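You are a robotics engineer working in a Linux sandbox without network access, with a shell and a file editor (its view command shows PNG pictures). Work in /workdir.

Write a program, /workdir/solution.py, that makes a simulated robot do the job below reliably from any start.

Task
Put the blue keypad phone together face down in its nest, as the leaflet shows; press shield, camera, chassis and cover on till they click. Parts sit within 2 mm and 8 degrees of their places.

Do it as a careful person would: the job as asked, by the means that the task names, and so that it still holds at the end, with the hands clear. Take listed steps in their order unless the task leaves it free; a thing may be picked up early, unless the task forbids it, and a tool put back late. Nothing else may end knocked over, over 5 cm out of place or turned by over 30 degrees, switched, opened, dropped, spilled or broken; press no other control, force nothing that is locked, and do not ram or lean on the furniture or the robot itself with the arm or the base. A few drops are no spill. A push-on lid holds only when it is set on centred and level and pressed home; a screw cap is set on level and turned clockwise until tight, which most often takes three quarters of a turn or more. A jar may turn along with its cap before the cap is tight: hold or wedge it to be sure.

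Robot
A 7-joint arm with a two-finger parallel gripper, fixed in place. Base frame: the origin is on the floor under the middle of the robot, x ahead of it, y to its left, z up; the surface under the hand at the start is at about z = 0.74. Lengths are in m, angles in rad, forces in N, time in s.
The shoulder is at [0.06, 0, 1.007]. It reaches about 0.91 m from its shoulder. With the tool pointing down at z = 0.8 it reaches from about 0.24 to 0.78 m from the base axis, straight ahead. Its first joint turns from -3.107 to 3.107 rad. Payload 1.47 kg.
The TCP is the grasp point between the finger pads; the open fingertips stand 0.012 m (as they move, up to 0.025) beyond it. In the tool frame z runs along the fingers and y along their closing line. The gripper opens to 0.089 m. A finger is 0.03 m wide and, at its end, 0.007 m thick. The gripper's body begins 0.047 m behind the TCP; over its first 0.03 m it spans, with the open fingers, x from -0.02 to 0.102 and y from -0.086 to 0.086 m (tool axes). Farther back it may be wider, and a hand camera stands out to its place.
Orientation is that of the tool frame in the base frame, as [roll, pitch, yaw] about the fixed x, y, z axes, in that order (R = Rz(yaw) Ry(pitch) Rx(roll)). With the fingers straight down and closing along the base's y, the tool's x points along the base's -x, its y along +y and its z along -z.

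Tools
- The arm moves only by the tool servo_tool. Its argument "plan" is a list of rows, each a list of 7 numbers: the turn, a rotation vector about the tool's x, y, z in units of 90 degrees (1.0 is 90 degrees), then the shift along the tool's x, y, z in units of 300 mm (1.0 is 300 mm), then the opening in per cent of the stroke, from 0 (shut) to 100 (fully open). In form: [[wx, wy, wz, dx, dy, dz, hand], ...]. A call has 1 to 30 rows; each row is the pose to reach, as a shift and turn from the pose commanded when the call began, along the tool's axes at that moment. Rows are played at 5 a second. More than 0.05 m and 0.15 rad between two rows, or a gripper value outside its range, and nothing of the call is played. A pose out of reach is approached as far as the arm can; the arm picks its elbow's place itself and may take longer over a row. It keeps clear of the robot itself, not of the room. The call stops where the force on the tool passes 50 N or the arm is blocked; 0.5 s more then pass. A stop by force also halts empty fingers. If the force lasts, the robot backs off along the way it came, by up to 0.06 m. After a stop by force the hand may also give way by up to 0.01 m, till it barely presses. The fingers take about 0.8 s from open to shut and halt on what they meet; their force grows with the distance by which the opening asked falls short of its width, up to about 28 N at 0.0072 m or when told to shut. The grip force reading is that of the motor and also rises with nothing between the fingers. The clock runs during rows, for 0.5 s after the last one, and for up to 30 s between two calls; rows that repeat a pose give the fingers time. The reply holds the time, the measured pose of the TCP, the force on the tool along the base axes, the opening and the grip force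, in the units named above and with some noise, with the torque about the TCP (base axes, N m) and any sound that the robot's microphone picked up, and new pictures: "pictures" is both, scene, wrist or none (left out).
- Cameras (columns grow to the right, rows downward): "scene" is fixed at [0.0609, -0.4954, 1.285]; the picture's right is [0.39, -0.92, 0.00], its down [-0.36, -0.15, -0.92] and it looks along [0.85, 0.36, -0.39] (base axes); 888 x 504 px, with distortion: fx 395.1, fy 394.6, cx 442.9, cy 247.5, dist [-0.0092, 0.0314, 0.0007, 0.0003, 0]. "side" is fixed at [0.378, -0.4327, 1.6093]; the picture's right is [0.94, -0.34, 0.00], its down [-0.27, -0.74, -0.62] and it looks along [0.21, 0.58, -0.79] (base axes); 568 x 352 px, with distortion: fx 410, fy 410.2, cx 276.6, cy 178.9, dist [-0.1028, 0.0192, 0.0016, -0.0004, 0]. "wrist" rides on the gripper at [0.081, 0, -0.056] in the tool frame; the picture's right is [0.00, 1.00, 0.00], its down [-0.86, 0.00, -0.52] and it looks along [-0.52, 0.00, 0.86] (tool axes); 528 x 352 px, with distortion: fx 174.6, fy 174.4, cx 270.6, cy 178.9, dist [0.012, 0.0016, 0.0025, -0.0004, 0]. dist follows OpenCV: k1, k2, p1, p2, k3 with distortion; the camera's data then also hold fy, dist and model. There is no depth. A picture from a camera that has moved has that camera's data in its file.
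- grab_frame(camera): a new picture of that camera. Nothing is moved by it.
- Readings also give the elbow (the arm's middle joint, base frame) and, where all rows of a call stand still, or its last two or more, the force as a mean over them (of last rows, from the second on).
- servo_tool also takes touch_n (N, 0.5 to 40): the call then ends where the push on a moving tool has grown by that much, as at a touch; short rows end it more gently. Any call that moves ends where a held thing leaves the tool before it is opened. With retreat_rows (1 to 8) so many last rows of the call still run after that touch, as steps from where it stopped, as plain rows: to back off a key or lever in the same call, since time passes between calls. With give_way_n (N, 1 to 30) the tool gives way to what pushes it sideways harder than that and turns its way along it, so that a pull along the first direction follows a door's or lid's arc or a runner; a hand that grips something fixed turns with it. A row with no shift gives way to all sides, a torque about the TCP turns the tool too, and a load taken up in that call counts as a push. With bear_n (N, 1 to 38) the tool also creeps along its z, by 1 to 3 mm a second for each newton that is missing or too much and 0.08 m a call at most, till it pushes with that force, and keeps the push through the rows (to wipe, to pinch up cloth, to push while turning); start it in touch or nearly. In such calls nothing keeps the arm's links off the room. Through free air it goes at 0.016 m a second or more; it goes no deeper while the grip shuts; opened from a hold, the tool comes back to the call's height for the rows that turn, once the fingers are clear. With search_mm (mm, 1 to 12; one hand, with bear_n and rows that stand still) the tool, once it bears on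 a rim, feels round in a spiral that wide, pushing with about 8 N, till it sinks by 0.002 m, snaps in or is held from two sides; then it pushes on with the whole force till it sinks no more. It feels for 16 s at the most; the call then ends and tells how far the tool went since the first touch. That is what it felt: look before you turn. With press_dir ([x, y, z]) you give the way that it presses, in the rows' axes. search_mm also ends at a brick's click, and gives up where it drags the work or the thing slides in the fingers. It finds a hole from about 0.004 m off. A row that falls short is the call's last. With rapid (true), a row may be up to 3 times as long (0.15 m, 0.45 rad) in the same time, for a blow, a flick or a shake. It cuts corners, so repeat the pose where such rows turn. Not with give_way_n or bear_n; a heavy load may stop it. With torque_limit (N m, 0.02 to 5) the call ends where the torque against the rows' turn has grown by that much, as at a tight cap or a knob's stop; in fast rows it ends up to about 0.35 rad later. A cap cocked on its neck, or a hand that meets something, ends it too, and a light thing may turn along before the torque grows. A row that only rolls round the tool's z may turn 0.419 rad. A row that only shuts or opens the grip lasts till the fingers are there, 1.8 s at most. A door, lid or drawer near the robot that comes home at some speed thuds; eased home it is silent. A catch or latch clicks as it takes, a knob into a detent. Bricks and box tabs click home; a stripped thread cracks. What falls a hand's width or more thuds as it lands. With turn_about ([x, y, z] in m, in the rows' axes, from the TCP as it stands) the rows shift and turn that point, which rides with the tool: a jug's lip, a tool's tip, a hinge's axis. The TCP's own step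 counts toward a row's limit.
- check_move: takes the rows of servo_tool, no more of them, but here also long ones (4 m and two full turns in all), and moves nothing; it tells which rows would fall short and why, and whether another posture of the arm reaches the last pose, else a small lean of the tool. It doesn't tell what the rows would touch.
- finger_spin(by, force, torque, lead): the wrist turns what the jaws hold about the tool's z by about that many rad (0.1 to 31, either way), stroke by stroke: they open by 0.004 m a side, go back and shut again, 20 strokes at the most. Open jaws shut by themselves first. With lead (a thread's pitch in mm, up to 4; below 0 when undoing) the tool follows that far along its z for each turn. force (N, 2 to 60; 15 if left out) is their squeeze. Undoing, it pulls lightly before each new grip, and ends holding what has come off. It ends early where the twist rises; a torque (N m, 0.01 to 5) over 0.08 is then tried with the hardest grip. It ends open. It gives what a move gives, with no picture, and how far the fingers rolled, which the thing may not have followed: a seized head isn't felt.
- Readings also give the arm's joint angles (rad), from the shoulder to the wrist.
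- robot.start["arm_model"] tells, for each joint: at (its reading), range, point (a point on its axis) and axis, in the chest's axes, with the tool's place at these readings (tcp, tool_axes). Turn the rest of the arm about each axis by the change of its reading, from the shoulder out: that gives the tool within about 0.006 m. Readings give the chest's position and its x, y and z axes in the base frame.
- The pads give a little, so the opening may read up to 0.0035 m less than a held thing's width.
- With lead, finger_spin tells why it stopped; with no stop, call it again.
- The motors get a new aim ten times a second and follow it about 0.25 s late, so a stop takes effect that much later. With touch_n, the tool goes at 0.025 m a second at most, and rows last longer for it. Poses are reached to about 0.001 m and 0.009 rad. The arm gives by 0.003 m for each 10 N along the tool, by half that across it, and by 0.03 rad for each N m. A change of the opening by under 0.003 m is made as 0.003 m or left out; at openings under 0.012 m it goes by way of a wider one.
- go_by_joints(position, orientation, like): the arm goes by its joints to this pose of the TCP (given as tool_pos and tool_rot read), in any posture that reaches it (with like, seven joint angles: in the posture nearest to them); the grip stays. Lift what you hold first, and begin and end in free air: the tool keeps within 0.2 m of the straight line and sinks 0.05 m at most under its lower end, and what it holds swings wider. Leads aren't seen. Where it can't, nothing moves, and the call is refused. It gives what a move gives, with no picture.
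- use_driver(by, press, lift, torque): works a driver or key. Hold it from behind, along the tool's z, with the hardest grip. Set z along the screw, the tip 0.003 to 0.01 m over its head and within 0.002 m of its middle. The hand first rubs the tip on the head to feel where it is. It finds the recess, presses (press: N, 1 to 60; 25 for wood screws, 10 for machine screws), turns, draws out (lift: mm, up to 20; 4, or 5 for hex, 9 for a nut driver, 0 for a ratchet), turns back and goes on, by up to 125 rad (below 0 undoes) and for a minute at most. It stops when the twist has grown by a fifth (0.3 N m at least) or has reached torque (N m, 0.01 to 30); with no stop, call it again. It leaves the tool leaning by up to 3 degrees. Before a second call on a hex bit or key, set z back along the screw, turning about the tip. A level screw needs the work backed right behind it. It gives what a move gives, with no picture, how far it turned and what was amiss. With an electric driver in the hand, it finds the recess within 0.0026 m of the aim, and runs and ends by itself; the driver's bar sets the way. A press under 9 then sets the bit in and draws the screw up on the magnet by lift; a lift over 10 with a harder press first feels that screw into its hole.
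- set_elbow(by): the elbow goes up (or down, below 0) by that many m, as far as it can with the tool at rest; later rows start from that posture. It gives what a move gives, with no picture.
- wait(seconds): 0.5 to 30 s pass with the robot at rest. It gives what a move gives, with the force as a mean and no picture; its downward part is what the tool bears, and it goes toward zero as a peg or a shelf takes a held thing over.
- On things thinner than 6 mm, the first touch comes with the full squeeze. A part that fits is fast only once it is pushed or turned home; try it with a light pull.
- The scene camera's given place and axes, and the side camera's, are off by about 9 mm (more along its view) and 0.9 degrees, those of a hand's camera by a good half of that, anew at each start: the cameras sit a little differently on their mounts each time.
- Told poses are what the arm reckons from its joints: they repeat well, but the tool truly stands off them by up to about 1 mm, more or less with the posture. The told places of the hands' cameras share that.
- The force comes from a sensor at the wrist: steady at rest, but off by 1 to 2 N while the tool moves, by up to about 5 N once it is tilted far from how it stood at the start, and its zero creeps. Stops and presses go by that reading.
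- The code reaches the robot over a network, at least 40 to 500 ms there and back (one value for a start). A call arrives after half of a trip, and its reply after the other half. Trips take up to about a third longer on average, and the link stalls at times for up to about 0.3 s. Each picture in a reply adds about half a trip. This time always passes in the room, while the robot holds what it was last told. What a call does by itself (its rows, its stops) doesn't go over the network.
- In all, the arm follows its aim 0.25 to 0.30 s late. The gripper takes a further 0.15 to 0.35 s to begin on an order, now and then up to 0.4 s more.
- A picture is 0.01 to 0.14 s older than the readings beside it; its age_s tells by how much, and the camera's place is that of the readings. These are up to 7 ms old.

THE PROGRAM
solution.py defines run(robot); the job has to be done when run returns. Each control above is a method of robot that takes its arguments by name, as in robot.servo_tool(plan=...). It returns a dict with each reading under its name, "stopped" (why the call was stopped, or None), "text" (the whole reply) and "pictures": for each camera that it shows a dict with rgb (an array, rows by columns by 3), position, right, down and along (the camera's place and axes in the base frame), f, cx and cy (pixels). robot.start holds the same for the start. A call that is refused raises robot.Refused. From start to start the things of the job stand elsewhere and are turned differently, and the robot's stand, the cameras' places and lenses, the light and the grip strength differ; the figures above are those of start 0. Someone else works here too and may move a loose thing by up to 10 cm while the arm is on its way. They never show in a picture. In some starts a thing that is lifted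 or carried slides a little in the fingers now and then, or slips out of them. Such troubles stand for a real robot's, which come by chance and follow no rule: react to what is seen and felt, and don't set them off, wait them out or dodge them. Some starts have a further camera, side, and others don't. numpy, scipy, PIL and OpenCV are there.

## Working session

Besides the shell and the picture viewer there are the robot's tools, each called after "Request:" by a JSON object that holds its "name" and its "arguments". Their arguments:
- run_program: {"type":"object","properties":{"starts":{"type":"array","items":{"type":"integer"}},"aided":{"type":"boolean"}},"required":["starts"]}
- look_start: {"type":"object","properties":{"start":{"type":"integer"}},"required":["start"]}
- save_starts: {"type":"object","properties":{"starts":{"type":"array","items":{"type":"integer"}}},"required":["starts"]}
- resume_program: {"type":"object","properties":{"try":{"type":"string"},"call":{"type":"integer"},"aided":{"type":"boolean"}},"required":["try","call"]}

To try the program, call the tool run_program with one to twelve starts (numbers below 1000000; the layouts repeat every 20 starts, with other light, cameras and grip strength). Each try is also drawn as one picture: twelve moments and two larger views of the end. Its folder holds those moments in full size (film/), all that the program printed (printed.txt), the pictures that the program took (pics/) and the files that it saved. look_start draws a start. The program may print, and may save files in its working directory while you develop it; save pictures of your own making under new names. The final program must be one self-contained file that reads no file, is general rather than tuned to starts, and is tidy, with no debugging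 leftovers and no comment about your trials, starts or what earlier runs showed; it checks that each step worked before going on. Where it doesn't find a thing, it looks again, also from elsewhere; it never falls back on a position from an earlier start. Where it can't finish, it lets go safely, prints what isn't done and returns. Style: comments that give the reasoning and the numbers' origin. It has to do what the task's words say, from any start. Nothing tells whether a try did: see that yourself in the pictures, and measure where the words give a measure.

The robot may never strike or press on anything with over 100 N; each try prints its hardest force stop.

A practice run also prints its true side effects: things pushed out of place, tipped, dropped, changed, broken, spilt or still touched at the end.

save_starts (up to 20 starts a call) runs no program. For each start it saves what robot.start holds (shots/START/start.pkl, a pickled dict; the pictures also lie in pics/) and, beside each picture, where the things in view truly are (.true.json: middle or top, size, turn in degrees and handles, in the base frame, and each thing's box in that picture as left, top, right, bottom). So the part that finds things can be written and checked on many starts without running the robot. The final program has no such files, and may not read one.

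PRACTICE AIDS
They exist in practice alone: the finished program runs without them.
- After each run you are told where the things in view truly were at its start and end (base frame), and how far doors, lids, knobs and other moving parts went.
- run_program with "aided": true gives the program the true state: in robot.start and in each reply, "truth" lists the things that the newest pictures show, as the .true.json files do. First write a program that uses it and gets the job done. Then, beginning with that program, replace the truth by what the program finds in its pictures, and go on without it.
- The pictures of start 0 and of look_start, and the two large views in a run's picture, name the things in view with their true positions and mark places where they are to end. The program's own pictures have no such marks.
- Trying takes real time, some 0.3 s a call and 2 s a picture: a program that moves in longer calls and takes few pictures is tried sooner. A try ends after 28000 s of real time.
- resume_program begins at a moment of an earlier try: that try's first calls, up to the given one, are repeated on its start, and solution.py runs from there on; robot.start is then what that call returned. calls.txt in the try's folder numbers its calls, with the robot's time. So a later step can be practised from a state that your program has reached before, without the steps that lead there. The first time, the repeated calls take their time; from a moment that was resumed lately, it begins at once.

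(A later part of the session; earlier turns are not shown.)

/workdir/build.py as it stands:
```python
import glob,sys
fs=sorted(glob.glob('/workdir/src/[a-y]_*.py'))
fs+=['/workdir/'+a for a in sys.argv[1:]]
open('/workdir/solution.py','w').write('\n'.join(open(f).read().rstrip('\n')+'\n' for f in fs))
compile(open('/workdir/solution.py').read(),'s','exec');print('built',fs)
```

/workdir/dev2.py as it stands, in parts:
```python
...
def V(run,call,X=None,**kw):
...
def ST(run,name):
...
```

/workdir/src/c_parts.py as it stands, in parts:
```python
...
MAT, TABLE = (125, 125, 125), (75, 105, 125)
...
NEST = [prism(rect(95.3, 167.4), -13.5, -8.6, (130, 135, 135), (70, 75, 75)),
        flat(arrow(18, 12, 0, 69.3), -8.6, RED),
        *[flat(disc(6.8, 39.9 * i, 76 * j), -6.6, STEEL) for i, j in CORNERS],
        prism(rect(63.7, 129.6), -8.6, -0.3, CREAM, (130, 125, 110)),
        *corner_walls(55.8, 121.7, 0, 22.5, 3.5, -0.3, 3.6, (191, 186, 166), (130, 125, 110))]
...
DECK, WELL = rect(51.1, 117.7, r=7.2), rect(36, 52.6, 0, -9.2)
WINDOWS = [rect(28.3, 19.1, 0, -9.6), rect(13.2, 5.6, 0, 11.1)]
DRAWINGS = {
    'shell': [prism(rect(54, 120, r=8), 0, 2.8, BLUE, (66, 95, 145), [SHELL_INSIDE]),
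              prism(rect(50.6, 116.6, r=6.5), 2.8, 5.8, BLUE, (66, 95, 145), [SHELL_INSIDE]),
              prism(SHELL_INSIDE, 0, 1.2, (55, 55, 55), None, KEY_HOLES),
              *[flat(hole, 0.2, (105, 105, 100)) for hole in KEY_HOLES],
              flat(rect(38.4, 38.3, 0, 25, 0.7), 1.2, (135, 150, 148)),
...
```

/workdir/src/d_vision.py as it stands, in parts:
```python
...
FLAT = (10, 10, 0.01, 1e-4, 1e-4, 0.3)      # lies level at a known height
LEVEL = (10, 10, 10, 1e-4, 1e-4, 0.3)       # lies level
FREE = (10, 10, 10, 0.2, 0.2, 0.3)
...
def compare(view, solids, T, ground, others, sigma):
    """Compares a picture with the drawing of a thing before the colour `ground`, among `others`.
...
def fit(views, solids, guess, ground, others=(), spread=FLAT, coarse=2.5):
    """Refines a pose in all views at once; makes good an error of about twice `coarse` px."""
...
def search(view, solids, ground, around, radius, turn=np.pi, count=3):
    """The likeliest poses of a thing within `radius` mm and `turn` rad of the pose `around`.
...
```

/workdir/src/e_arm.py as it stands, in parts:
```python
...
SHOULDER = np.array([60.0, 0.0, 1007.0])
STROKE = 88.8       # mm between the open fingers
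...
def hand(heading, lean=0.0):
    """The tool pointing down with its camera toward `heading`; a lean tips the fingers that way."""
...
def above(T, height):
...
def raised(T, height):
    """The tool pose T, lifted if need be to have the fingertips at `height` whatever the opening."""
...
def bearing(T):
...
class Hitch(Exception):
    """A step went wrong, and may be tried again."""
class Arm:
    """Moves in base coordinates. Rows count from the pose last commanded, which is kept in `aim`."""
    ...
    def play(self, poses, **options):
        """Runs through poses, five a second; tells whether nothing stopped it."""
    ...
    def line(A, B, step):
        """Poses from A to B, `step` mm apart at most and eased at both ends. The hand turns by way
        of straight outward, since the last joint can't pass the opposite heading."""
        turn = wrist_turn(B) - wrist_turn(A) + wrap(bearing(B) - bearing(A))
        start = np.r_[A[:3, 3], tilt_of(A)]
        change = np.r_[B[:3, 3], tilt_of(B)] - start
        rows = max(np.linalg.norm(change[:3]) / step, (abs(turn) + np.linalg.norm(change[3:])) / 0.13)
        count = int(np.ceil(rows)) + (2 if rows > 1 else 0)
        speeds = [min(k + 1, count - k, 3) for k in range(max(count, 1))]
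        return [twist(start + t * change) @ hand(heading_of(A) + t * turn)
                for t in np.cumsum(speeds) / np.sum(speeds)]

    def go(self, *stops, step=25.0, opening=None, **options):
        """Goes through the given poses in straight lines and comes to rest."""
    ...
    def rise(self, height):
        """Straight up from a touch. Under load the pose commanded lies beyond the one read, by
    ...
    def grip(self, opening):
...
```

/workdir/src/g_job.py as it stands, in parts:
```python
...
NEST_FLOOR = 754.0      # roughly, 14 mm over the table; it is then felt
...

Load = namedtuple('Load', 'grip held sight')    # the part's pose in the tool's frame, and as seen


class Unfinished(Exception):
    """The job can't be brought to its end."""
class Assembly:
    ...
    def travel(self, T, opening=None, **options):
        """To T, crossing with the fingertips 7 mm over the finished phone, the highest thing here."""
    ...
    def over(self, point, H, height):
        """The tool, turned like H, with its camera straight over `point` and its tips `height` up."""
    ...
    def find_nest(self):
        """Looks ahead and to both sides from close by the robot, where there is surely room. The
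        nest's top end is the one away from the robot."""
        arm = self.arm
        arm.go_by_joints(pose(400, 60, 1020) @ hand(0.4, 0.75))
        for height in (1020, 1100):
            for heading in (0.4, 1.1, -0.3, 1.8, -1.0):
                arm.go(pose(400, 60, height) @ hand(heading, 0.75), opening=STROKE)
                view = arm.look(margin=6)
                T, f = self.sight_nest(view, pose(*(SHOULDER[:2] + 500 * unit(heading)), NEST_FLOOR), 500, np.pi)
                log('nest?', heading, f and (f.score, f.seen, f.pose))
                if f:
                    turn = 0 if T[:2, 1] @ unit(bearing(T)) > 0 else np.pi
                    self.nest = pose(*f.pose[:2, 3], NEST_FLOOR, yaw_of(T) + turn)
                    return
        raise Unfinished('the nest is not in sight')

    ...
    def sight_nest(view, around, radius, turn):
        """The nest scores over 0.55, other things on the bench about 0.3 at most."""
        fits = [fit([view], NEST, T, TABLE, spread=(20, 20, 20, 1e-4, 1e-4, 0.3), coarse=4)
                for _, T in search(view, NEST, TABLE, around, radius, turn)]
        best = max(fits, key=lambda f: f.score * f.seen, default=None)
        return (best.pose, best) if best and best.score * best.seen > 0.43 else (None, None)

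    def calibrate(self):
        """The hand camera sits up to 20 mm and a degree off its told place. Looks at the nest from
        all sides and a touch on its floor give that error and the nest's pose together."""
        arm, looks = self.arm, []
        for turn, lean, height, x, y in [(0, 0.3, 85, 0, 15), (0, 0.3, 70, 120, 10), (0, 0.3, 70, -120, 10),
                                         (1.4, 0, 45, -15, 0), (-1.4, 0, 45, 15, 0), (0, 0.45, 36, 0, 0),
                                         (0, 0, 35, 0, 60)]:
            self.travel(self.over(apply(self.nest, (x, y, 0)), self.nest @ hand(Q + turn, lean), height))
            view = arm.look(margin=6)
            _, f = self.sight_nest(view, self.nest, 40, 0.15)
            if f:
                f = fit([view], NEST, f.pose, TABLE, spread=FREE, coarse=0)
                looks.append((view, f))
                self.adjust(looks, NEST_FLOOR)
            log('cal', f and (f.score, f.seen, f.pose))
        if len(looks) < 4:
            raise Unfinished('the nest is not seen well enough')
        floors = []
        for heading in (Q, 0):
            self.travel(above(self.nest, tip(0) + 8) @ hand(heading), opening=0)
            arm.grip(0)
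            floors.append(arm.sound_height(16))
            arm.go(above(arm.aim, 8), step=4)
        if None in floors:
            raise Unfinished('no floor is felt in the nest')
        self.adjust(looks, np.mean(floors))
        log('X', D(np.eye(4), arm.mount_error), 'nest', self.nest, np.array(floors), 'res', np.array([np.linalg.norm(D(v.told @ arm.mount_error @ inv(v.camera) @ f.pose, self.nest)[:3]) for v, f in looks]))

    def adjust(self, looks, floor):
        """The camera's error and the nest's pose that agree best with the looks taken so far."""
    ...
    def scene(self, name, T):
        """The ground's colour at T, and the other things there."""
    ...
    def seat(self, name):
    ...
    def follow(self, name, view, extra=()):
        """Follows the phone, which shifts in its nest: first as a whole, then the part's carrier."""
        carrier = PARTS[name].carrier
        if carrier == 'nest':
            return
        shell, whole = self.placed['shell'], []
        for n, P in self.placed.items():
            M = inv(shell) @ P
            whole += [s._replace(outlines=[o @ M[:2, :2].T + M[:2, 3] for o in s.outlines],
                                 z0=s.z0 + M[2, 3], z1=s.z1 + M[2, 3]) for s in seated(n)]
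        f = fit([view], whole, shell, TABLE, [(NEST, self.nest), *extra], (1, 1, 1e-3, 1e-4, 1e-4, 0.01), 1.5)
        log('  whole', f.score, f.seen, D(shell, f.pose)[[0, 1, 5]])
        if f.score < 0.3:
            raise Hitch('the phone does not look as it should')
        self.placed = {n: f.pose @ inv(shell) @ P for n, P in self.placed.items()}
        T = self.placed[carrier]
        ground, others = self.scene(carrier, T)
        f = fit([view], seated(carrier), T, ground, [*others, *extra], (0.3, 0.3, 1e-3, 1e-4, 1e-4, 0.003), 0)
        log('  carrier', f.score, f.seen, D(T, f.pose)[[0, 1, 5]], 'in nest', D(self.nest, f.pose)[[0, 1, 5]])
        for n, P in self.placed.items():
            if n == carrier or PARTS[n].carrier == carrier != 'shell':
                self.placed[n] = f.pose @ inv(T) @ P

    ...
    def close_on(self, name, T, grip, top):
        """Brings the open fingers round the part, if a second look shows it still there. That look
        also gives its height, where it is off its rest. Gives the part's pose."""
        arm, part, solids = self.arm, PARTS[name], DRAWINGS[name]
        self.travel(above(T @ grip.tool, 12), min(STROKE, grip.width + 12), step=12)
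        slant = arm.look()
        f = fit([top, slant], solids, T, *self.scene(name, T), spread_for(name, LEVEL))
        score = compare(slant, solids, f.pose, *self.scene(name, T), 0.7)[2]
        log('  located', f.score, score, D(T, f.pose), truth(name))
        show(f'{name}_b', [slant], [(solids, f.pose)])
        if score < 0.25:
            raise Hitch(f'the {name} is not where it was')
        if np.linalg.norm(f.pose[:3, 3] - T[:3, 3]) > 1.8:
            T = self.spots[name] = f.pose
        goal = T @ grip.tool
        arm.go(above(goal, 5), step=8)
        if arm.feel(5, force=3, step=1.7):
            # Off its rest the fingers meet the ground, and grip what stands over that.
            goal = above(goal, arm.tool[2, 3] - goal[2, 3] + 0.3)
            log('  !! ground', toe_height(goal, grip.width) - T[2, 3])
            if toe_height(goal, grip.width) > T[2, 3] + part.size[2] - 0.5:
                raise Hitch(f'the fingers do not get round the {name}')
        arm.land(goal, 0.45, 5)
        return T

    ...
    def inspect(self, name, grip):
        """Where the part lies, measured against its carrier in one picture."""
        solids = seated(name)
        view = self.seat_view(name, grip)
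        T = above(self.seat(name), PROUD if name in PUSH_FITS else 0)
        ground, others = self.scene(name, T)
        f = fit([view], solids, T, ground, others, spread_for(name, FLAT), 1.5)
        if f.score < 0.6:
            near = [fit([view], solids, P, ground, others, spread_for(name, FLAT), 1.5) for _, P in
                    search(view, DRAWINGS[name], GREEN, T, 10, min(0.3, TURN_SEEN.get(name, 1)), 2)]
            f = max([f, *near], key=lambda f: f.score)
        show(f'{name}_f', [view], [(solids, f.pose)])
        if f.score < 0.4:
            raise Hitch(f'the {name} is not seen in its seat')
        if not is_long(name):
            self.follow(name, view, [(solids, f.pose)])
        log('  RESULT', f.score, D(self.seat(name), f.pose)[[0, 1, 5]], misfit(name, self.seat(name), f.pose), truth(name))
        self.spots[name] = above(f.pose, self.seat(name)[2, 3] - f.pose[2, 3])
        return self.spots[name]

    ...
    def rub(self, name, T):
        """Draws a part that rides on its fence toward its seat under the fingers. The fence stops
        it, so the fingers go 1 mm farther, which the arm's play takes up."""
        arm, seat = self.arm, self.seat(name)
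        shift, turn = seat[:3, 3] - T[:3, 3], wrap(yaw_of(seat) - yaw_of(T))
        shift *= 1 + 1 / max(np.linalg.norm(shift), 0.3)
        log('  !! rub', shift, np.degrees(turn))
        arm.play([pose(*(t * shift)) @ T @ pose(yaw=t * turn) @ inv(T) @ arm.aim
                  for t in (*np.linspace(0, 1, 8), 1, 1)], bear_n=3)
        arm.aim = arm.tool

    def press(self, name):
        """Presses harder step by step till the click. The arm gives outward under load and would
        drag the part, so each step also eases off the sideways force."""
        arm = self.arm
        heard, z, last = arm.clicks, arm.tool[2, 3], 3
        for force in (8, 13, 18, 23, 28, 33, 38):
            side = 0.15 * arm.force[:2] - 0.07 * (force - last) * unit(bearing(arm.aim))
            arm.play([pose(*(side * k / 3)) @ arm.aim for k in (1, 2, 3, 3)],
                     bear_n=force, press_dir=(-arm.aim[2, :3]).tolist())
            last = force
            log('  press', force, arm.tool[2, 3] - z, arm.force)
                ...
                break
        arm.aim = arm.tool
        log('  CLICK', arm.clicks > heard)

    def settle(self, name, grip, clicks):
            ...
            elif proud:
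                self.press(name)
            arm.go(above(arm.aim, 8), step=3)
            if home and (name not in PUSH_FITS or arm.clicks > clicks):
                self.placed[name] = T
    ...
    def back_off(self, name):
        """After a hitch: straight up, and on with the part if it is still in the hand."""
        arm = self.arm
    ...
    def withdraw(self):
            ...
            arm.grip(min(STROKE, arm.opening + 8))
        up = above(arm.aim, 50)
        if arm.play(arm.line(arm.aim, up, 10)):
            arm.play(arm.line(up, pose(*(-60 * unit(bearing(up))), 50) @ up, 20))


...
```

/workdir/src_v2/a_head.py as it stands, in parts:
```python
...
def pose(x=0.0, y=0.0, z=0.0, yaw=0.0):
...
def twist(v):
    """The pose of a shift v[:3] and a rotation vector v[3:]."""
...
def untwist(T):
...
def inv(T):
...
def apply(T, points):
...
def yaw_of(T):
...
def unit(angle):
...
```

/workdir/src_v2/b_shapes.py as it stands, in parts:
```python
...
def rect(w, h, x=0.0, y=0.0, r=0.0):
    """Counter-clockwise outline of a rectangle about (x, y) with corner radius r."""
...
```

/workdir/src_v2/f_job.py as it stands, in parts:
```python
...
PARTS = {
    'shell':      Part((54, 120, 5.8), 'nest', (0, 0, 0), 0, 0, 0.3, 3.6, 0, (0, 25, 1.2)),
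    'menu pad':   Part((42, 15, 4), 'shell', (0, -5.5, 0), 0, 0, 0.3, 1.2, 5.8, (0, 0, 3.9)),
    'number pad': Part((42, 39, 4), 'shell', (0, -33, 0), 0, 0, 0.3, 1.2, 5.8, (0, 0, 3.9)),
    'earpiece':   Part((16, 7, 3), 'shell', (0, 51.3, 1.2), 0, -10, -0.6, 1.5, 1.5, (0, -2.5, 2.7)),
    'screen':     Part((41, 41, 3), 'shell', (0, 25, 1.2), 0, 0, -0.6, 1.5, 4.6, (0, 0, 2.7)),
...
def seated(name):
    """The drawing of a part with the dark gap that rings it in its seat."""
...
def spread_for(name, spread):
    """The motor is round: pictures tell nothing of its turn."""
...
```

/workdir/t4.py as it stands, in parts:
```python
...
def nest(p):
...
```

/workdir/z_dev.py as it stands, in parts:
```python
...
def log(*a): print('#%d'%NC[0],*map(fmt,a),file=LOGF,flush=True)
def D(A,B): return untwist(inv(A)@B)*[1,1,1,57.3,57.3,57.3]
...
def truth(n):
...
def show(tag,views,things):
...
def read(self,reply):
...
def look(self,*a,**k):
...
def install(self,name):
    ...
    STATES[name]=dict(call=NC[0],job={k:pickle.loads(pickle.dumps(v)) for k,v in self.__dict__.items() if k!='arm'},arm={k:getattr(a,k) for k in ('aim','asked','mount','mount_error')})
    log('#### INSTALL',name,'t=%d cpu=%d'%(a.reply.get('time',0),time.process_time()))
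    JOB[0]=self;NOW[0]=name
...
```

View /tmp/m.png

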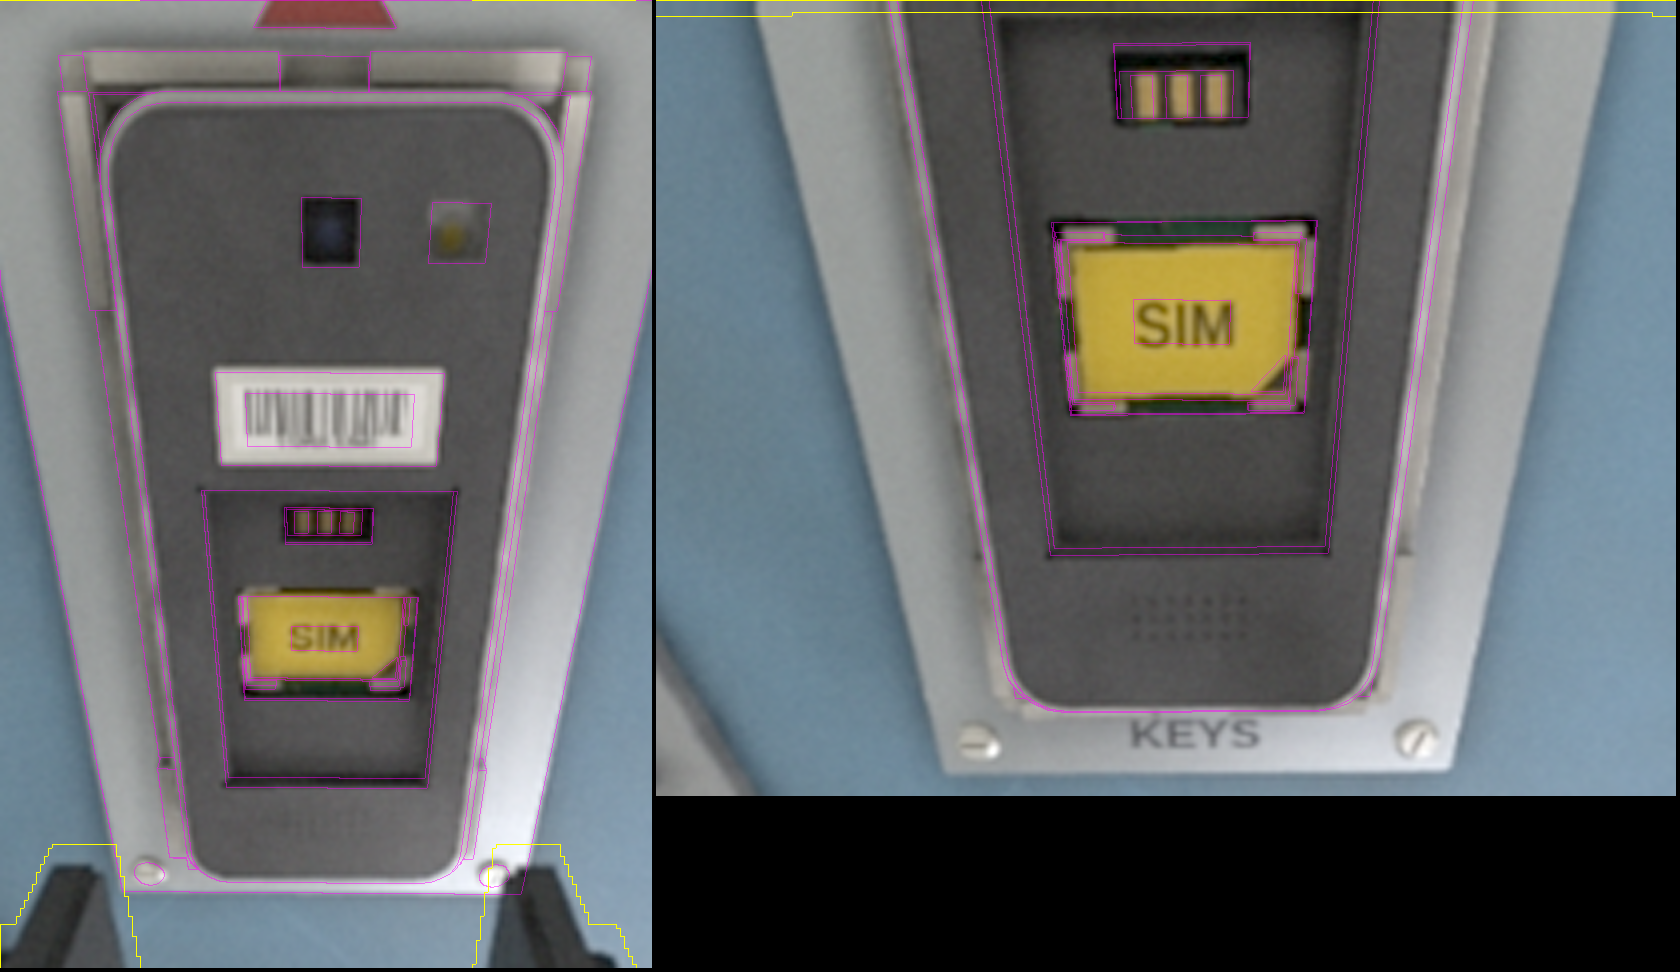

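```bash
cd /workdir && cat > ed.py <<'E'
def sub(p,a,b):
    p='/workdir/src/'+p
    s=open(p).read();assert s.count(a)==1,(p,a,s.count(a));open(p,'w').write(s.replace(a,b))
E
python - <<'E'
from ed import sub
sub('c_parts.py','rect(13.2, 5.6, 0, 11.1)','rect(13.2, 5.8, 0, 10.8)')
g='g_job.py'
sub(g,"""        fits = [fit([view], NEST, T, TABLE, spread=(20, 20, 20, 1e-4, 1e-4, 0.3), coarse=4)
                for _, T in search(view, NEST, TABLE, around, radius, turn)]
        best = max(fits, key=lambda f: f.score * f.seen, default=None)
        return (best.pose, best) if best and best.score * best.seen > 0.43 else (None, None)
""","""        for T in [P for _, P in search(view, NEST, TABLE, around, radius, turn)] + [around]:
            f = fit([view], NEST, T, TABLE, spread=(20, 20, 20, 1e-4, 1e-4, 0.3), coarse=7)
            log('  nest?', f.score, f.seen, f.pose)
            if f.score * f.seen > 0.48:
                return f.pose
        return None
""")
sub(g,"""                T, f = self.sight_nest(view, pose(*(SHOULDER[:2] + 500 * unit(heading)), NEST_FLOOR), 500, np.pi)
                log('nest?', heading, f and (f.score, f.seen, f.pose))
                if f:
                    turn = 0 if T[:2, 1] @ unit(bearing(T)) > 0 else np.pi
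                    self.nest = pose(*f.pose[:2, 3], NEST_FLOOR, yaw_of(T) + turn)
""","""                T = self.sight_nest(view, pose(*(SHOULDER[:2] + 500 * unit(heading)), NEST_FLOOR), 500, np.pi)
                if T is not None:
                    turn = 0 if T[:2, 1] @ unit(bearing(T)) > 0 else np.pi
                    self.nest = pose(*T[:2, 3], NEST_FLOOR, yaw_of(T) + turn)
""")
sub(g,"""        for turn, lean, height, x, y in [(0, 0.3, 85, 0, 15), (0, 0.3, 70, 120, 10), (0, 0.3, 70, -120, 10),
                                         (1.4, 0, 45, -15, 0), (-1.4, 0, 45, 15, 0), (0, 0.45, 36, 0, 0),
                                         (0, 0, 35, 0, 60)]:
            self.travel(self.over(apply(self.nest, (x, y, 0)), self.nest @ hand(Q + turn, lean), height))
            view = arm.look(margin=6)
            _, f = self.sight_nest(view, self.nest, 40, 0.15)
            if f:
                f = fit([view], NEST, f.pose, TABLE, spread=FREE, coarse=0)
                looks.append((view, f))
                self.adjust(looks, NEST_FLOOR)
            log('cal', f and (f.score, f.seen, f.pose))
        if len(looks) < 4:
            raise Unfinished('the nest is not seen well enough')
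""","""        for turn, lean, height, x, y in NEST_VIEWS:
            for higher in (0, 30, 60):
                H = self.nest @ hand(Q + turn, lean)
                self.travel(self.over(apply(self.nest, (x, y, 0)), H, height + higher))
                view = arm.look(margin=6)
                T = self.sight_nest(view, self.nest, 40, 0.15)
                if T is not None:
                    looks.append((view, fit([view], NEST, T, TABLE, spread=FREE, coarse=0)))
                    self.adjust(looks, NEST_FLOOR)
                    break
        if len(looks) < len(NEST_VIEWS) - 1:
            raise Unfinished('the nest is not seen well enough')
""")
sub(g,"""
Load = namedtuple(""","""
# Looks at the nest: the hand's turn, lean and height, and the point under the camera. The turned
# ones tell the camera's place from the nest's; those from far aside tell its turn.
NEST_VIEWS = [(0, 0.3, 85, 0, 15), (0, 0.3, 70, 120, 10), (0, 0.3, 70, -120, 10),
              (1.4, 0, 55, -15, 0), (-1.4, 0, 55, 15, 0), (0, 0.45, 36, 0, 0), (0, 0, 35, 0, 60)]

Load = namedtuple(""")
sub(g,"            arm.go(above(arm.aim, 8), step=4)\n","            arm.rise(8)\n")
sub(g,"""        if f.score < 0.3:
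            raise Hitch('the phone does not look as it should')
""","""        if f.score < 0.25:
            return
""")
sub(g,'''        """Brings the open fingers round the part, if a second look shows it still there. That look
        also gives its height, where it is off its rest. Gives the part's pose."""
        arm, part, solids = self.arm, PARTS[name], DRAWINGS[name]
        self.travel(above(T @ grip.tool, 12), min(STROKE, grip.width + 12), step=12)
        slant = arm.look()
        f = fit([top, slant], solids, T, *self.scene(name, T), spread_for(name, LEVEL))
        score = compare(slant, solids, f.pose, *self.scene(name, T), 0.7)[2]
        log('  located', f.score, score, D(T, f.pose), truth(name))
        show(f'{name}_b', [slant], [(solids, f.pose)])
        if score < 0.25:
            raise Hitch(f'the {name} is not where it was')
        if np.linalg.norm(f.pose[:3, 3] - T[:3, 3]) > 1.8:
            T = self.spots[name] = f.pose
        goal = T @ grip.tool
        arm.go(above(goal, 5), step=8)
''','''        """Brings the open fingers round the part, and gives its pose. A second look from half way,
        before their shadow falls on it, gives its height if it is off its rest."""
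        arm, part, solids = self.arm, PARTS[name], DRAWINGS[name]
        halfway = raised(T @ grip.tool, self.nest[2, 3] + 25)
        halfway[:2, 3] = (halfway[:2, 3] + arm.aim[:2, 3]) / 2
        self.travel(halfway, min(STROKE, grip.width + 12))
        slant = arm.look()
        f = fit([top, slant], solids, T, *self.scene(name, T), spread_for(name, LEVEL), 4)
        score = compare(slant, solids, f.pose, *self.scene(name, T), 0.7)[2]
        log('  located', f.score, score, D(T, f.pose), truth(name))
        show(f'{name}_b', [slant], [(solids, f.pose)])
        if score < 0.2:
            raise Hitch(f'the {name} is not where it was')
        if score > 0.4 and abs(f.pose[2, 3] - T[2, 3]) > 3:
            T = self.spots[name] = f.pose
        goal = T @ grip.tool
        self.travel(above(goal, 5), step=15)
''')
sub(g,"""                  for t in (*np.linspace(0, 1, 8), 1, 1)], bear_n=3)
        arm.aim = arm.tool
""","""                  for t in (*np.linspace(0, 1, 8), 1, 1)], bear_n=3)
""")
sub(g,"""        arm.aim = arm.tool
        log('  CLICK'""","""        log('  CLICK'""")
sub(g,"""                self.press(name)
            arm.go(above(arm.aim, 8), step=3)
""","""                self.press(name)
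            arm.rise(8)
""")
sub(g,'''        """After a hitch: straight up, and on with the part if it is still in the hand."""''','''        """After a hitch: up and a little back, and on with the part if it is still in the hand."""''')
sub(g,"""        arm.aim = arm.tool
        arm.play(arm.line(arm.aim, above(arm.aim, 12), 3))
""","""        self.retreat(25)

    def retreat(self, by):
        arm = self.arm
        arm.rise(20)
        arm.play(arm.line(arm.aim, pose(*(-by * unit(bearing(arm.aim))), by) @ arm.aim, 20))
""")
sub(g,"""        up = above(arm.aim, 50)
        if arm.play(arm.line(arm.aim, up, 10)):
            arm.play(arm.line(up, pose(*(-60 * unit(bearing(up))), 50) @ up, 20))
""","""        self.retreat(80)
""")
sub(g,"""        if f.score < 0.4:
            raise Hitch(f'the {name} is not seen in its seat')
""","""        if f.score < 0.4:
            log('  !! low score', f.score, D(T, f.pose))
        if f.score < 0.3:
            raise Hitch(f'the {name} is not seen in its seat')
""")
E
sed -i "s/log('#### INSTALL',name,'t=%d cpu=%d'%(a.reply.get('time',0),time.process_time()))/log('#### INSTALL',name,'t=%d cpu=%d'%(a.reply.get('time',0),time.process_time()),[l for l in a.reply['text'].split('\\\\n') if l.startswith('joint angles')],D(a.aim,a.tool))/" z_dev.py; grep INSTALL z_dev.py
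cat > /tmp/a.py <<'E'
import sys;sys.path.insert(0,'/workdir')
from dev2 import *
A=pose(600,100,800)@twist([0,0,0,0,-.1,0])@hand(-1.5,.1);B=pose(610,300,820)@twist([0,0,0,0.05,-.2,0])@hand(1.8,0.2)
L=Arm.line(A,B,25);print(len(L),D(L[-1],B),max(np.linalg.norm(untwist(inv(a)@b)[3:]) for a,b in zip([A]+L,L)))
print(D(Arm.line(A,A,3)[0],A), Arm.line(hand(0),hand(0),3))
v=V('015_start7',67);j=ST('015_start7','shell');T=j.seat('shell')
for s in (seated('shell'),DRAWINGS['shell']):
  for sp in (FLAT,FREE):
    f=fit([v],s,T,*j.scene('shell',T),sp,1.5);print(f.score,D(T,f.pose))
E
python /tmp/a.py; python build.py z_dev.py
```

```text
    log('#### INSTALL',name,'t=%d cpu=%d'%(a.reply.get('time',0),time.process_time()),[l for l in a.reply['text'].split('\n') if l.startswith('joint angles')],D(a.aim,a.tool))
31 [ 0.  0.  0.  0. -0.  0.] 0.11460027369455211
built ['/workdir/src/a_head.py', '/workdir/src/b_shapes.py', '/workdir/src/c_parts.py', '/workdir/src/d_vision.py', '/workdir/src/e_arm.py', '/workdir/src/f_parts.py', '/workdir/src/g_job.py', '/workdir/z_dev.py']<string>:113: RuntimeWarning: invalid value encountered in divide
numpy/linalg/_linalg.py:2431: RuntimeWarning: invalid value encountered in det
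  r = _umath_linalg.det(a, signature=signature)
Traceback (most recent call last):
  File "/tmp/a.py", line 5, in <module>
    print(D(Arm.line(A,A,3)[0],A), Arm.line(hand(0),hand(0),3))
          ~^^^^^^^^^^^^^^^^^^^^^^
  File "/workdir/dev2.py", line 6, in D
    def D(A,B): return untwist(inv(A)@B)*[1,1,1,57.3,57.3,57.3]
                       ~~~~~~~^^^^^^^^^^
  File "<string>", line 28, in untwist
  File "scipy/spatial/transform/_rotation.pyx", line 1159, in scipy.spatial.transform._rotation.Rotation.from_matrix
numpy.linalg.LinAlgError: SVD did not converge
```

```bash
cd /workdir && python - <<'E'
from ed import sub
sub('e_arm.py',"""        count = int(np.ceil(rows)) + (2 if rows > 1 else 0)
        speeds = [min(k + 1, count - k, 3) for k in range(max(count, 1))]
""","""        count = int(np.ceil(rows)) + 2 if rows > 1 else 1
        speeds = [min(k + 1, count - k, 3) for k in range(count)]
""")
E
python /tmp/a.py; python build.py z_dev.py
```

```text
31 [ 0.  0.  0.  0. -0.  0.] 0.11460027369455211
[ 0.  0. -0.  0.  0. -0.] [array([[ 1.,  0.,  0.,  0.],
       [ 0., -1.,  0.,  0.],
       [ 0.,  0., -1.,  0.],
       [ 0.,  0.,  0.,  1.]])]
0.522704421951203 [ 4.21 -0.01  0.    0.   -0.   -0.17]
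0.4430262143950017 [ 3.48  0.26  1.17  1.89 -7.36 -0.1 ]
0.546155869414629 [ 4.2  -0.    0.    0.   -0.   -0.11]
0.46698373509438706 [ 3.59  0.25  1.24  2.01 -6.87 -0.07]
built ['/workdir/src/a_head.py', '/workdir/src/b_shapes.py', '/workdir/src/c_parts.py', '/workdir/src/d_vision.py', '/workdir/src/e_arm.py', '/workdir/src/f_parts.py', '/workdir/src/g_job.py', '/workdir/z_dev.py']
```

Request:
{"name": "run_program", "arguments": {"starts": [7,15,19,1,16,4], "aided": true}}

```text
start 7: the program ran to its end; ended at 1655 s after 835 calls; force stops 0; side effects: none; picture: runs/016_start7/film.png
truly, at the start (base frame, m): blue front shell middle [0.412, 0.55, 0.756], turned -38.0 degrees; white number pad middle [0.731, 0.337, 0.755], turned -56.0 degrees; green menu pad middle [0.567, 0.312, 0.755], turned -56.0 degrees; long green board middle [0.273, 0.658, 0.754], turned -38.0 degrees; small screen module middle [0.689, 0.399, 0.754], turned -56.0 degrees; white torch module middle [0.685, 0.267, 0.755], turned -56.0 degrees; coin motor middle [0.714, 0.223, 0.755], turned -56.0 degrees; ringer speaker middle [0.609, 0.249, 0.755], turned -56.0 degrees; yellow sim card middle [0.649, 0.189, 0.753], turned -56.0 degrees; small grey battery middle [0.487, 0.66, 0.756], turned -38.0 degrees; steel board shield middle [0.773, 0.273, 0.755], turned -56.0 degrees; rear chassis middle [0.342, 0.604, 0.757], turned -38.0 degrees; blue battery cover middle [0.384, 0.74, 0.756], turned 52.0 degrees; module rest middle [0.674, 0.293, 0.746], turned -56.0 degrees; housing rest middle [0.376, 0.647, 0.746], turned -38.0 degrees
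truly, at the end (base frame, m): blue front shell middle [0.524, 0.45, 0.757], turned -45.0 degrees; white number pad middle [0.5, 0.426, 0.756], turned -45.0 degrees; green menu pad middle [0.521, 0.446, 0.756], turned -45.0 degrees; long green board middle [0.524, 0.45, 0.76], turned -45.0 degrees; small screen module middle [0.542, 0.467, 0.757], turned -45.0 degrees; white torch module middle [0.568, 0.472, 0.762], turned -45.0 degrees; coin motor middle [0.547, 0.493, 0.761], turned -46.0 degrees; ringer speaker middle [0.492, 0.417, 0.762], turned -46.0 degrees; yellow sim card middle [0.518, 0.443, 0.76], turned -45.0 degrees; small grey battery middle [0.487, 0.66, 0.756], turned -38.0 degrees; steel board shield middle [0.543, 0.469, 0.761], turned -46.0 degrees; square camera middle [0.558, 0.483, 0.762], turned -46.0 degrees; rear chassis middle [0.524, 0.45, 0.761], turned -45.0 degrees; blue battery cover middle [0.384, 0.74, 0.756], turned 52.0 degrees; module rest middle [0.674, 0.293, 0.746], turned -56.0 degrees; leaflet middle [0.732, 0.657, 0.873], turned -45.0 degrees
chassis: the chassis does not go home; trying again
chassis: the chassis does not go home; trying again
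chassis: the chassis does not go home; trying again
chassis: the chassis does not go home; trying again
chassis: the chassis does not go home; trying again
chassis: the chassis does not go home; trying again
chassis: the chassis does not go home; trying again
Not done: the battery is out of reach. Still to be fitted: battery, cover

start 15: the program ran to its end; ended at 1137 s after 584 calls; force stops 0; side effects: none; picture: runs/016_start15/film.png
truly, at the start (base frame, m): blue front shell middle [0.406, 0.546, 0.756], turned -42.0 degrees; white number pad middle [0.704, 0.313, 0.755], turned -39.0 degrees; green menu pad middle [0.555, 0.241, 0.755], turned -39.0 degrees; long green board middle [0.276, 0.665, 0.754], turned -42.0 degrees; small screen module middle [0.646, 0.36, 0.754], turned -39.0 degrees; black earpiece middle [0.599, 0.3, 0.754], turned -39.0 degrees; ringer speaker middle [0.613, 0.194, 0.755], turned -39.0 degrees; yellow sim card middle [0.668, 0.148, 0.753], turned -39.0 degrees; small grey battery middle [0.489, 0.649, 0.756], turned -42.0 degrees; steel board shield middle [0.764, 0.264, 0.755], turned -39.0 degrees; rear chassis middle [0.341, 0.605, 0.757], turned -42.0 degrees; blue battery cover middle [0.394, 0.737, 0.756], turned 48.0 degrees; module rest middle [0.662, 0.254, 0.746], turned -39.0 degrees
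truly, at the end (base frame, m): blue front shell middle [0.524, 0.45, 0.757], turned -45.0 degrees; white number pad middle [0.501, 0.426, 0.756], turned -45.0 degrees; green menu pad middle [0.521, 0.446, 0.756], turned -45.0 degrees; long green board middle [0.524, 0.45, 0.76], turned -45.0 degrees; small screen module middle [0.542, 0.467, 0.757], turned -45.0 degrees; ringer speaker middle [0.492, 0.417, 0.762], turned -45.0 degrees; yellow sim card middle [0.518, 0.443, 0.76], turned -45.0 degrees; small grey battery middle [0.518, 0.443, 0.765], turned -45.0 degrees; steel board shield middle [0.543, 0.469, 0.761], turned -45.0 degrees; rear chassis middle [0.524, 0.45, 0.761], turned -45.0 degrees; blue battery cover middle [0.524, 0.45, 0.766], turned -45.0 degrees; module rest middle [0.662, 0.254, 0.746], turned -39.0 degrees; housing rest middle [0.378, 0.646, 0.746], turned -42.0 degrees; leaflet middle [0.732, 0.653, 0.873], turned -44.0 degrees

start 19: the program ran to its end; ended at 1247 s after 617 calls; force stops 0; side effects: none; picture: runs/016_start19/film.png
truly, at the start (base frame, m): blue front shell middle [0.265, 0.547, 0.756], turned -61.0 degrees; white number pad middle [0.621, 0.41, 0.755], turned -45.0 degrees; green menu pad middle [0.466, 0.353, 0.755], turned -45.0 degrees; long green board middle [0.179, 0.7, 0.754], turned -61.0 degrees; small screen module middle [0.568, 0.463, 0.754], turned -45.0 degrees; black earpiece middle [0.515, 0.407, 0.754], turned -45.0 degrees; white torch module middle [0.59, 0.332, 0.755], turned -45.0 degrees; coin motor middle [0.627, 0.296, 0.755], turned -45.0 degrees; ringer speaker middle [0.519, 0.3, 0.755], turned -45.0 degrees; yellow sim card middle [0.57, 0.25, 0.753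], turned -45.0 degrees; small grey battery middle [0.377, 0.619, 0.756], turned -61.0 degrees; steel board shield middle [0.676, 0.356, 0.755], turned -45.0 degrees; square camera middle [0.552, 0.37, 0.755], turned -45.0 degrees; rear chassis middle [0.222, 0.623, 0.757], turned -61.0 degrees; blue battery cover middle [0.313, 0.732, 0.756], turned 29.0 degrees; housing rest middle [0.27, 0.65, 0.746], turned -61.0 degrees
truly, at the end (base frame, m): blue front shell middle [0.489, 0.557, 0.757], turned -45.0 degrees; white number pad middle [0.466, 0.533, 0.756], turned -45.0 degrees; green menu pad middle [0.485, 0.552, 0.756], turned -45.0 degrees; long green board middle [0.483, 0.555, 0.762], turned -43.0 degrees; small screen module middle [0.507, 0.574, 0.757], turned -45.0 degrees; black earpiece middle [0.526, 0.593, 0.757], turned -45.0 degrees; white torch module middle [0.59, 0.332, 0.755], turned -45.0 degrees; coin motor middle [0.627, 0.296, 0.755], turned -45.0 degrees; ringer speaker middle [0.519, 0.3, 0.755], turned -45.0 degrees; yellow sim card middle [0.57, 0.25, 0.753], turned -45.0 degrees; small grey battery middle [0.377, 0.619, 0.756], turned -61.0 degrees; steel board shield middle [0.506, 0.58, 0.763], turned -44.0 degrees; square camera middle [0.516, 0.59, 0.763], turned -43.0 degrees; rear chassis middle [0.222, 0.623, 0.757], turned -61.0 degrees; blue battery cover middle [0.313, 0.732, 0.756], turned 29.0 degrees; module rest middle [0.574, 0.356, 0.746], turned -45.0 degrees
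shield: the shield lies beside its seat; trying again
shield: the shield lies beside its seat; trying again
shield: the shield does not go home; trying again
shield: the shield does not go home; trying again
shield: the shield does not go home; trying again
shield: the shield does not go home; trying again
shield: the shield does not go home; trying again
shield: the shield does not go home; trying again
Not done: the shield would not go into its seat. Still to be fitted: shield, motor, torch, SIM, speaker, chassis, battery, cover

start 1: the program ran to its end; ended at 997 s after 570 calls; force stops 1, the hardest at 50 N; side effects: none; picture: runs/016_start1/film.png
truly, at the start (base frame, m): blue front shell middle [0.33, 0.544, 0.756], turned -52.0 degrees; white number pad middle [0.716, 0.377, 0.755], turned -52.0 degrees; green menu pad middle [0.554, 0.341, 0.755], turned -52.0 degrees; long green board middle [0.221, 0.682, 0.754], turned -52.0 degrees; small screen module middle [0.67, 0.437, 0.754], turned -52.0 degrees; black earpiece middle [0.61, 0.388, 0.754], turned -52.0 degrees; white torch module middle [0.675, 0.304, 0.755], turned -52.0 degrees; coin motor middle [0.707, 0.263, 0.755], turned -52.0 degrees; ringer speaker middle [0.6, 0.282, 0.755], turned -52.0 degrees; yellow sim card middle [0.644, 0.225, 0.753], turned -52.0 degrees; small grey battery middle [0.429, 0.633, 0.756], turned -52.0 degrees; steel board shield middle [0.763, 0.316, 0.755], turned -52.0 degrees; square camera middle [0.643, 0.346, 0.755], turned -52.0 degrees; rear chassis middle [0.275, 0.613, 0.757], turned -52.0 degrees; blue battery cover middle [0.348, 0.735, 0.756], turned 38.0 degrees; housing rest middle [0.318, 0.647, 0.746], turned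 -52.0 degrees
truly, at the end (base frame, m): blue front shell middle [0.489, 0.485, 0.757], turned -45.0 degrees; white number pad middle [0.465, 0.462, 0.756], turned -45.0 degrees; green menu pad middle [0.485, 0.481, 0.756], turned -45.0 degrees; long green board middle [0.489, 0.485, 0.76], turned -45.0 degrees; small screen module middle [0.506, 0.503, 0.757], turned -45.0 degrees; black earpiece middle [0.525, 0.521, 0.757], turned -45.0 degrees; white torch module middle [0.533, 0.507, 0.762], turned -45.0 degrees; coin motor middle [0.511, 0.528, 0.761], turned -45.0 degrees; ringer speaker middle [0.456, 0.452, 0.762], turned -45.0 degrees; yellow sim card middle [0.483, 0.479, 0.76], turned -45.0 degrees; small grey battery middle [0.483, 0.479, 0.765], turned -45.0 degrees; steel board shield middle [0.508, 0.504, 0.761], turned -46.0 degrees; square camera middle [0.522, 0.518, 0.762], turned -45.0 degrees; rear chassis middle [0.489, 0.485, 0.761], turned -45.0 degrees; blue battery cover middle [0.489, 0.485, 0.766], turned -45.0 degrees; module rest middle [0.662, 0.329, 0.746], turned -52.0 degrees

start 16: the program ran to its end; ended at 668 s after 314 calls; force stops 0; side effects: none; picture: runs/016_start16/film.png
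truly, at the start (base frame, m): blue front shell middle [0.307, 0.593, 0.756], turned -40.0 degrees; white number pad middle [0.597, 0.351, 0.755], turned -59.0 degrees; green menu pad middle [0.433, 0.334, 0.755], turned -59.0 degrees; long green board middle [0.173, 0.707, 0.754], turned -40.0 degrees; small screen module middle [0.559, 0.415, 0.754], turned -59.0 degrees; black earpiece middle [0.494, 0.374, 0.754], turned -59.0 degrees; white torch module middle [0.549, 0.283, 0.755], turned -59.0 degrees; coin motor middle [0.575, 0.238, 0.755], turned -59.0 degrees; ringer speaker middle [0.472, 0.269, 0.755], turned -59.0 degrees; yellow sim card middle [0.509, 0.208, 0.753], turned -59.0 degrees; small grey battery middle [0.387, 0.7, 0.756], turned -40.0 degrees; steel board shield middle [0.637, 0.285, 0.755], turned -59.0 degrees; square camera middle [0.521, 0.328, 0.755], turned -59.0 degrees; rear chassis middle [0.24, 0.65, 0.757], turned -40.0 degrees; blue battery cover middle [0.288, 0.784, 0.756], turned 50.0 degrees; module rest middle [0.538, 0.31, 0.746], turned -59.0 degrees
truly, at the end (base frame, m): blue front shell middle [0.454, 0.52, 0.757], turned -45.0 degrees; white number pad middle [0.43, 0.497, 0.756], turned -45.0 degrees; green menu pad middle [0.45, 0.516, 0.756], turned -45.0 degrees; long green board middle [0.453, 0.52, 0.76], turned -45.0 degrees; small screen module middle [0.471, 0.538, 0.757], turned -45.0 degrees; black earpiece middle [0.49, 0.556, 0.757], turned -45.0 degrees; white torch module middle [0.549, 0.283, 0.755], turned -59.0 degrees; coin motor middle [0.575, 0.238, 0.755], turned -59.0 degrees; ringer speaker middle [0.472, 0.269, 0.755], turned -59.0 degrees; yellow sim card middle [0.509, 0.208,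 0.753], turned -59.0 degrees; small grey battery middle [0.387, 0.7, 0.756], turned -40.0 degrees; steel board shield middle [0.472, 0.539, 0.761], turned -45.0 degrees; square camera middle [0.487, 0.553, 0.762], turned -45.0 degrees; rear chassis middle [0.24, 0.65, 0.757], turned -40.0 degrees; blue battery cover middle [0.288, 0.784, 0.756], turned 50.0 degrees; module rest middle [0.538, 0.31, 0.746], turned -59.0 degrees
Not done: the motor is out of reach. Still to be fitted: motor, torch, SIM, speaker, chassis, battery, cover

start 4: the program ran to its end; ended at 614 s after 351 calls; force stops 1, the hardest at 50 N; side effects: none; picture: runs/016_start4/film.png
truly, at the start (base frame, m): blue front shell middle [0.283, 0.554, 0.756], turned -42.0 degrees; white number pad middle [0.581, 0.466, 0.755], turned -26.0 degrees; green menu pad middle [0.452, 0.361, 0.755], turned -26.0 degrees; long green board middle [0.152, 0.673, 0.754], turned -42.0 degrees; small screen module middle [0.513, 0.498, 0.754], turned -26.0 degrees; black earpiece middle [0.481, 0.428, 0.754], turned -26.0 degrees; ringer speaker middle [0.52, 0.329, 0.755], turned -26.0 degrees; yellow sim card middle [0.585, 0.297, 0.753], turned -26.0 degrees; small grey battery middle [0.366, 0.658, 0.756], turned -42.0 degrees; steel board shield middle [0.65, 0.432, 0.755], turned -26.0 degrees; square camera middle [0.529, 0.405, 0.755], turned -26.0 degrees; rear chassis middle [0.217, 0.614, 0.757], turned -42.0 degrees; blue battery cover middle [0.27, 0.746, 0.756], turned 48.0 degrees; module rest middle [0.554, 0.399, 0.746], turned -26.0 degrees
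truly, at the end (base frame, m): blue front shell middle [0.419, 0.555, 0.757], turned -45.0 degrees; white number pad middle [0.395, 0.532, 0.756], turned -45.0 degrees; green menu pad middle [0.414, 0.551, 0.756], turned -45.0 degrees; long green board middle [0.418, 0.555, 0.76], turned -45.0 degrees; small screen module middle [0.436, 0.573, 0.757], turned -45.0 degrees; white torch module middle [0.577, 0.382, 0.755], turned -26.0 degrees; ringer speaker middle [0.52, 0.329, 0.755], turned -26.0 degrees; yellow sim card middle [0.585, 0.297, 0.753], turned -26.0 degrees; small grey battery middle [0.366, 0.658, 0.756], turned -42.0 degrees; steel board shield middle [0.437, 0.574, 0.761], turned -45.0 degrees; square camera middle [0.452, 0.588, 0.762], turned -45.0 degrees; rear chassis middle [0.217, 0.614, 0.757], turned -42.0 degrees; blue battery cover middle [0.27, 0.746, 0.756], turned 48.0 degrees; housing rest middle [0.254, 0.654, 0.746], turned -42.0 degrees; module rest middle [0.554, 0.399, 0.746], turned -26.0 degrees; leaflet middle [0.603, 0.744, 0.873], turned -47.0 degrees
Not done: the motor is out of reach. Still to be fitted: motor, torch, SIM, speaker, chassis, battery, cover
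```

```bash
cd /workdir; for s in 16 4 1; do echo == $s; grep -E "STOP|!!|X \[|TEXT.*reach" runs/016_start$s/log.txt | cut -c1-260 | head -20; done; echo; sed -n '/INSTALL motor/,$p' runs/016_start16/log.txt | cut -c1-220; grep 'likeliest motor' runs/016_*/log.txt | cut -c1-190
```

```text
== 16
#27 X [ 0.25 -3.44  3.83 -0.84  0.49 -0.24] nest [454.83 521.96 755.72 -44.99°] [755.65 755.78] res [0.45 0.96 0.34 0.54 0.68 0.87 0.39]
#84   !! slide
#101   !! rub [1.62 2.   0.  ] -0.57
#286   !! slide
== 4
#27 X [-7.07 -2.48  9.44 -0.08 -0.33 -0.12] nest [418.61 555.68 753.98 -45.02°] [754.08 753.88] res [0.17 0.59 0.27 0.16 0.14 0.19 0.4 ]
#84   !! slide
#97   !! rub [1.41 1.62 0.  ] -0.92
#106 STOP stopped in row 5: the force on the tool passed its limit at 50 N (the readings are from after the stop); the commanded pose is now the measured one
#107   !! rub [0.97 1.42 0.  ] 0.11
#116   !! rub [1.23 1.69 0.  ] 0.78
#165   !! rub [2.01 1.66 0.  ] 0.89
#174   !! rub [1.88 1.89 0.  ] 0.55
== 1
#27 X [-2.08 -1.53  2.6   0.45  0.16 -0.16] nest [488.83 485.00 753.88 -44.98°] [753.86 753.91] res [0.7  0.22 1.01 0.18 0.2  0.3  0.23]
#84 STOP stopped in row 4: the force on the tool passed its limit at 50 N (the readings are from after the stop); the commanded pose is now the measured one
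#96   !! rub [ 0.58 -2.36  0.  ] 0.74
#105   !! rub [ 0.5  -2.21  0.  ] 0.74

#306 #### INSTALL motor t=645 cpu=35 ['joint angles: [-1.719, -1.208, 2.126, 1.084, 0.972, 1.299, 1.307]'] [-0.  0.  0.  0.  0. -0.]
#308 == motor 0.13 1.00 [489.09 588.64 754.72 -59.29°] TRUE [575, 238] yaw -59.0 tilt 0 z [753, 757]
#310   likeliest motor [(0.66, -0.0, 75.0, -11.0), (0.63, -2.0, 74.0, -1.0), (0.62, 3.0, 73.0, -11.0)] TRUE [575, 238] yaw -59.0 tilt 0 z [753, 757]
#312 == motor 0.64 1.00 [504.75 575.05 744.72 -59.29°] TRUE [575, 238] yaw -59.0 tilt 0 z [753, 757]
#312 grip motor 0.35 0 0.60
#314 END menupad*[1,-6,2,0]numberpad*[0,-34,2,0]earpiece*[0,51,3,0]screen*[0,24,3,0]board*[-1,1,6,0]camera*[0,47,8,0]shield*[-1,26,7,0]
runs/016_start1/log.txt:#35   likeliest motor [(0.72, 312.0, -3.0, -1.0), (0.54, 311.0, -4.0, -1.0), (0.44, 165.0, 108.0, -1.0)] TRUE [707, 263] yaw -52.0 tilt 0 z [753, 757]
runs/016_start15/log.txt:#35   likeliest motor [(0.72, 316.0, -38.0, -1.0), (0.56, -11.0, 72.0, -1.0), (0.47, 148.0, 37.0, -1.0)] TRUE [721, 199] yaw -39.0 tilt 0 z [753, 757]
runs/016_start16/log.txt:#35   likeliest motor [(0.55, -23.0, 65.0, -1.0), (0.52, 286.0, -114.0, -1.0), (0.47, 286.0, -114.0, -1.0)] TRUE [575, 238] yaw -59.0 tilt 0 z [753, 757]
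runs/016_start16/log.txt:#310   likeliest motor [(0.66, -0.0, 75.0, -11.0), (0.63, -2.0, 74.0, -1.0), (0.62, 3.0, 73.0, -11.0)] TRUE [575, 238] yaw -59.0 tilt 0 z [753, 757]
runs/016_start19/log.txt:#35   likeliest motor [(0.56, 282.0, -87.0, -1.0), (0.5, 122.0, 3.0, -1.0), (0.44, 121.0, 4.0, -1.0)] TRUE [627, 296] yaw -45.0 tilt 0 z [753, 757]
runs/016_start4/log.txt:#35   likeliest motor [(0.61, 17.0, 71.0, -1.0), (0.5, 104.0, 40.0, -1.0), (0.48, 284.0, 6.0, -1.0)] TRUE [624, 359] yaw -26.0 tilt 0 z [753, 757]
runs/016_start7/log.txt:#35   likeliest motor [(0.62, 293.0, -26.0, -1.0), (0.57, 293.0, -26.0, -1.0), (0.41, 155.0, 94.0, -1.0)] TRUE [714, 223] yaw -56.0 tilt 0 z [753, 757]
```

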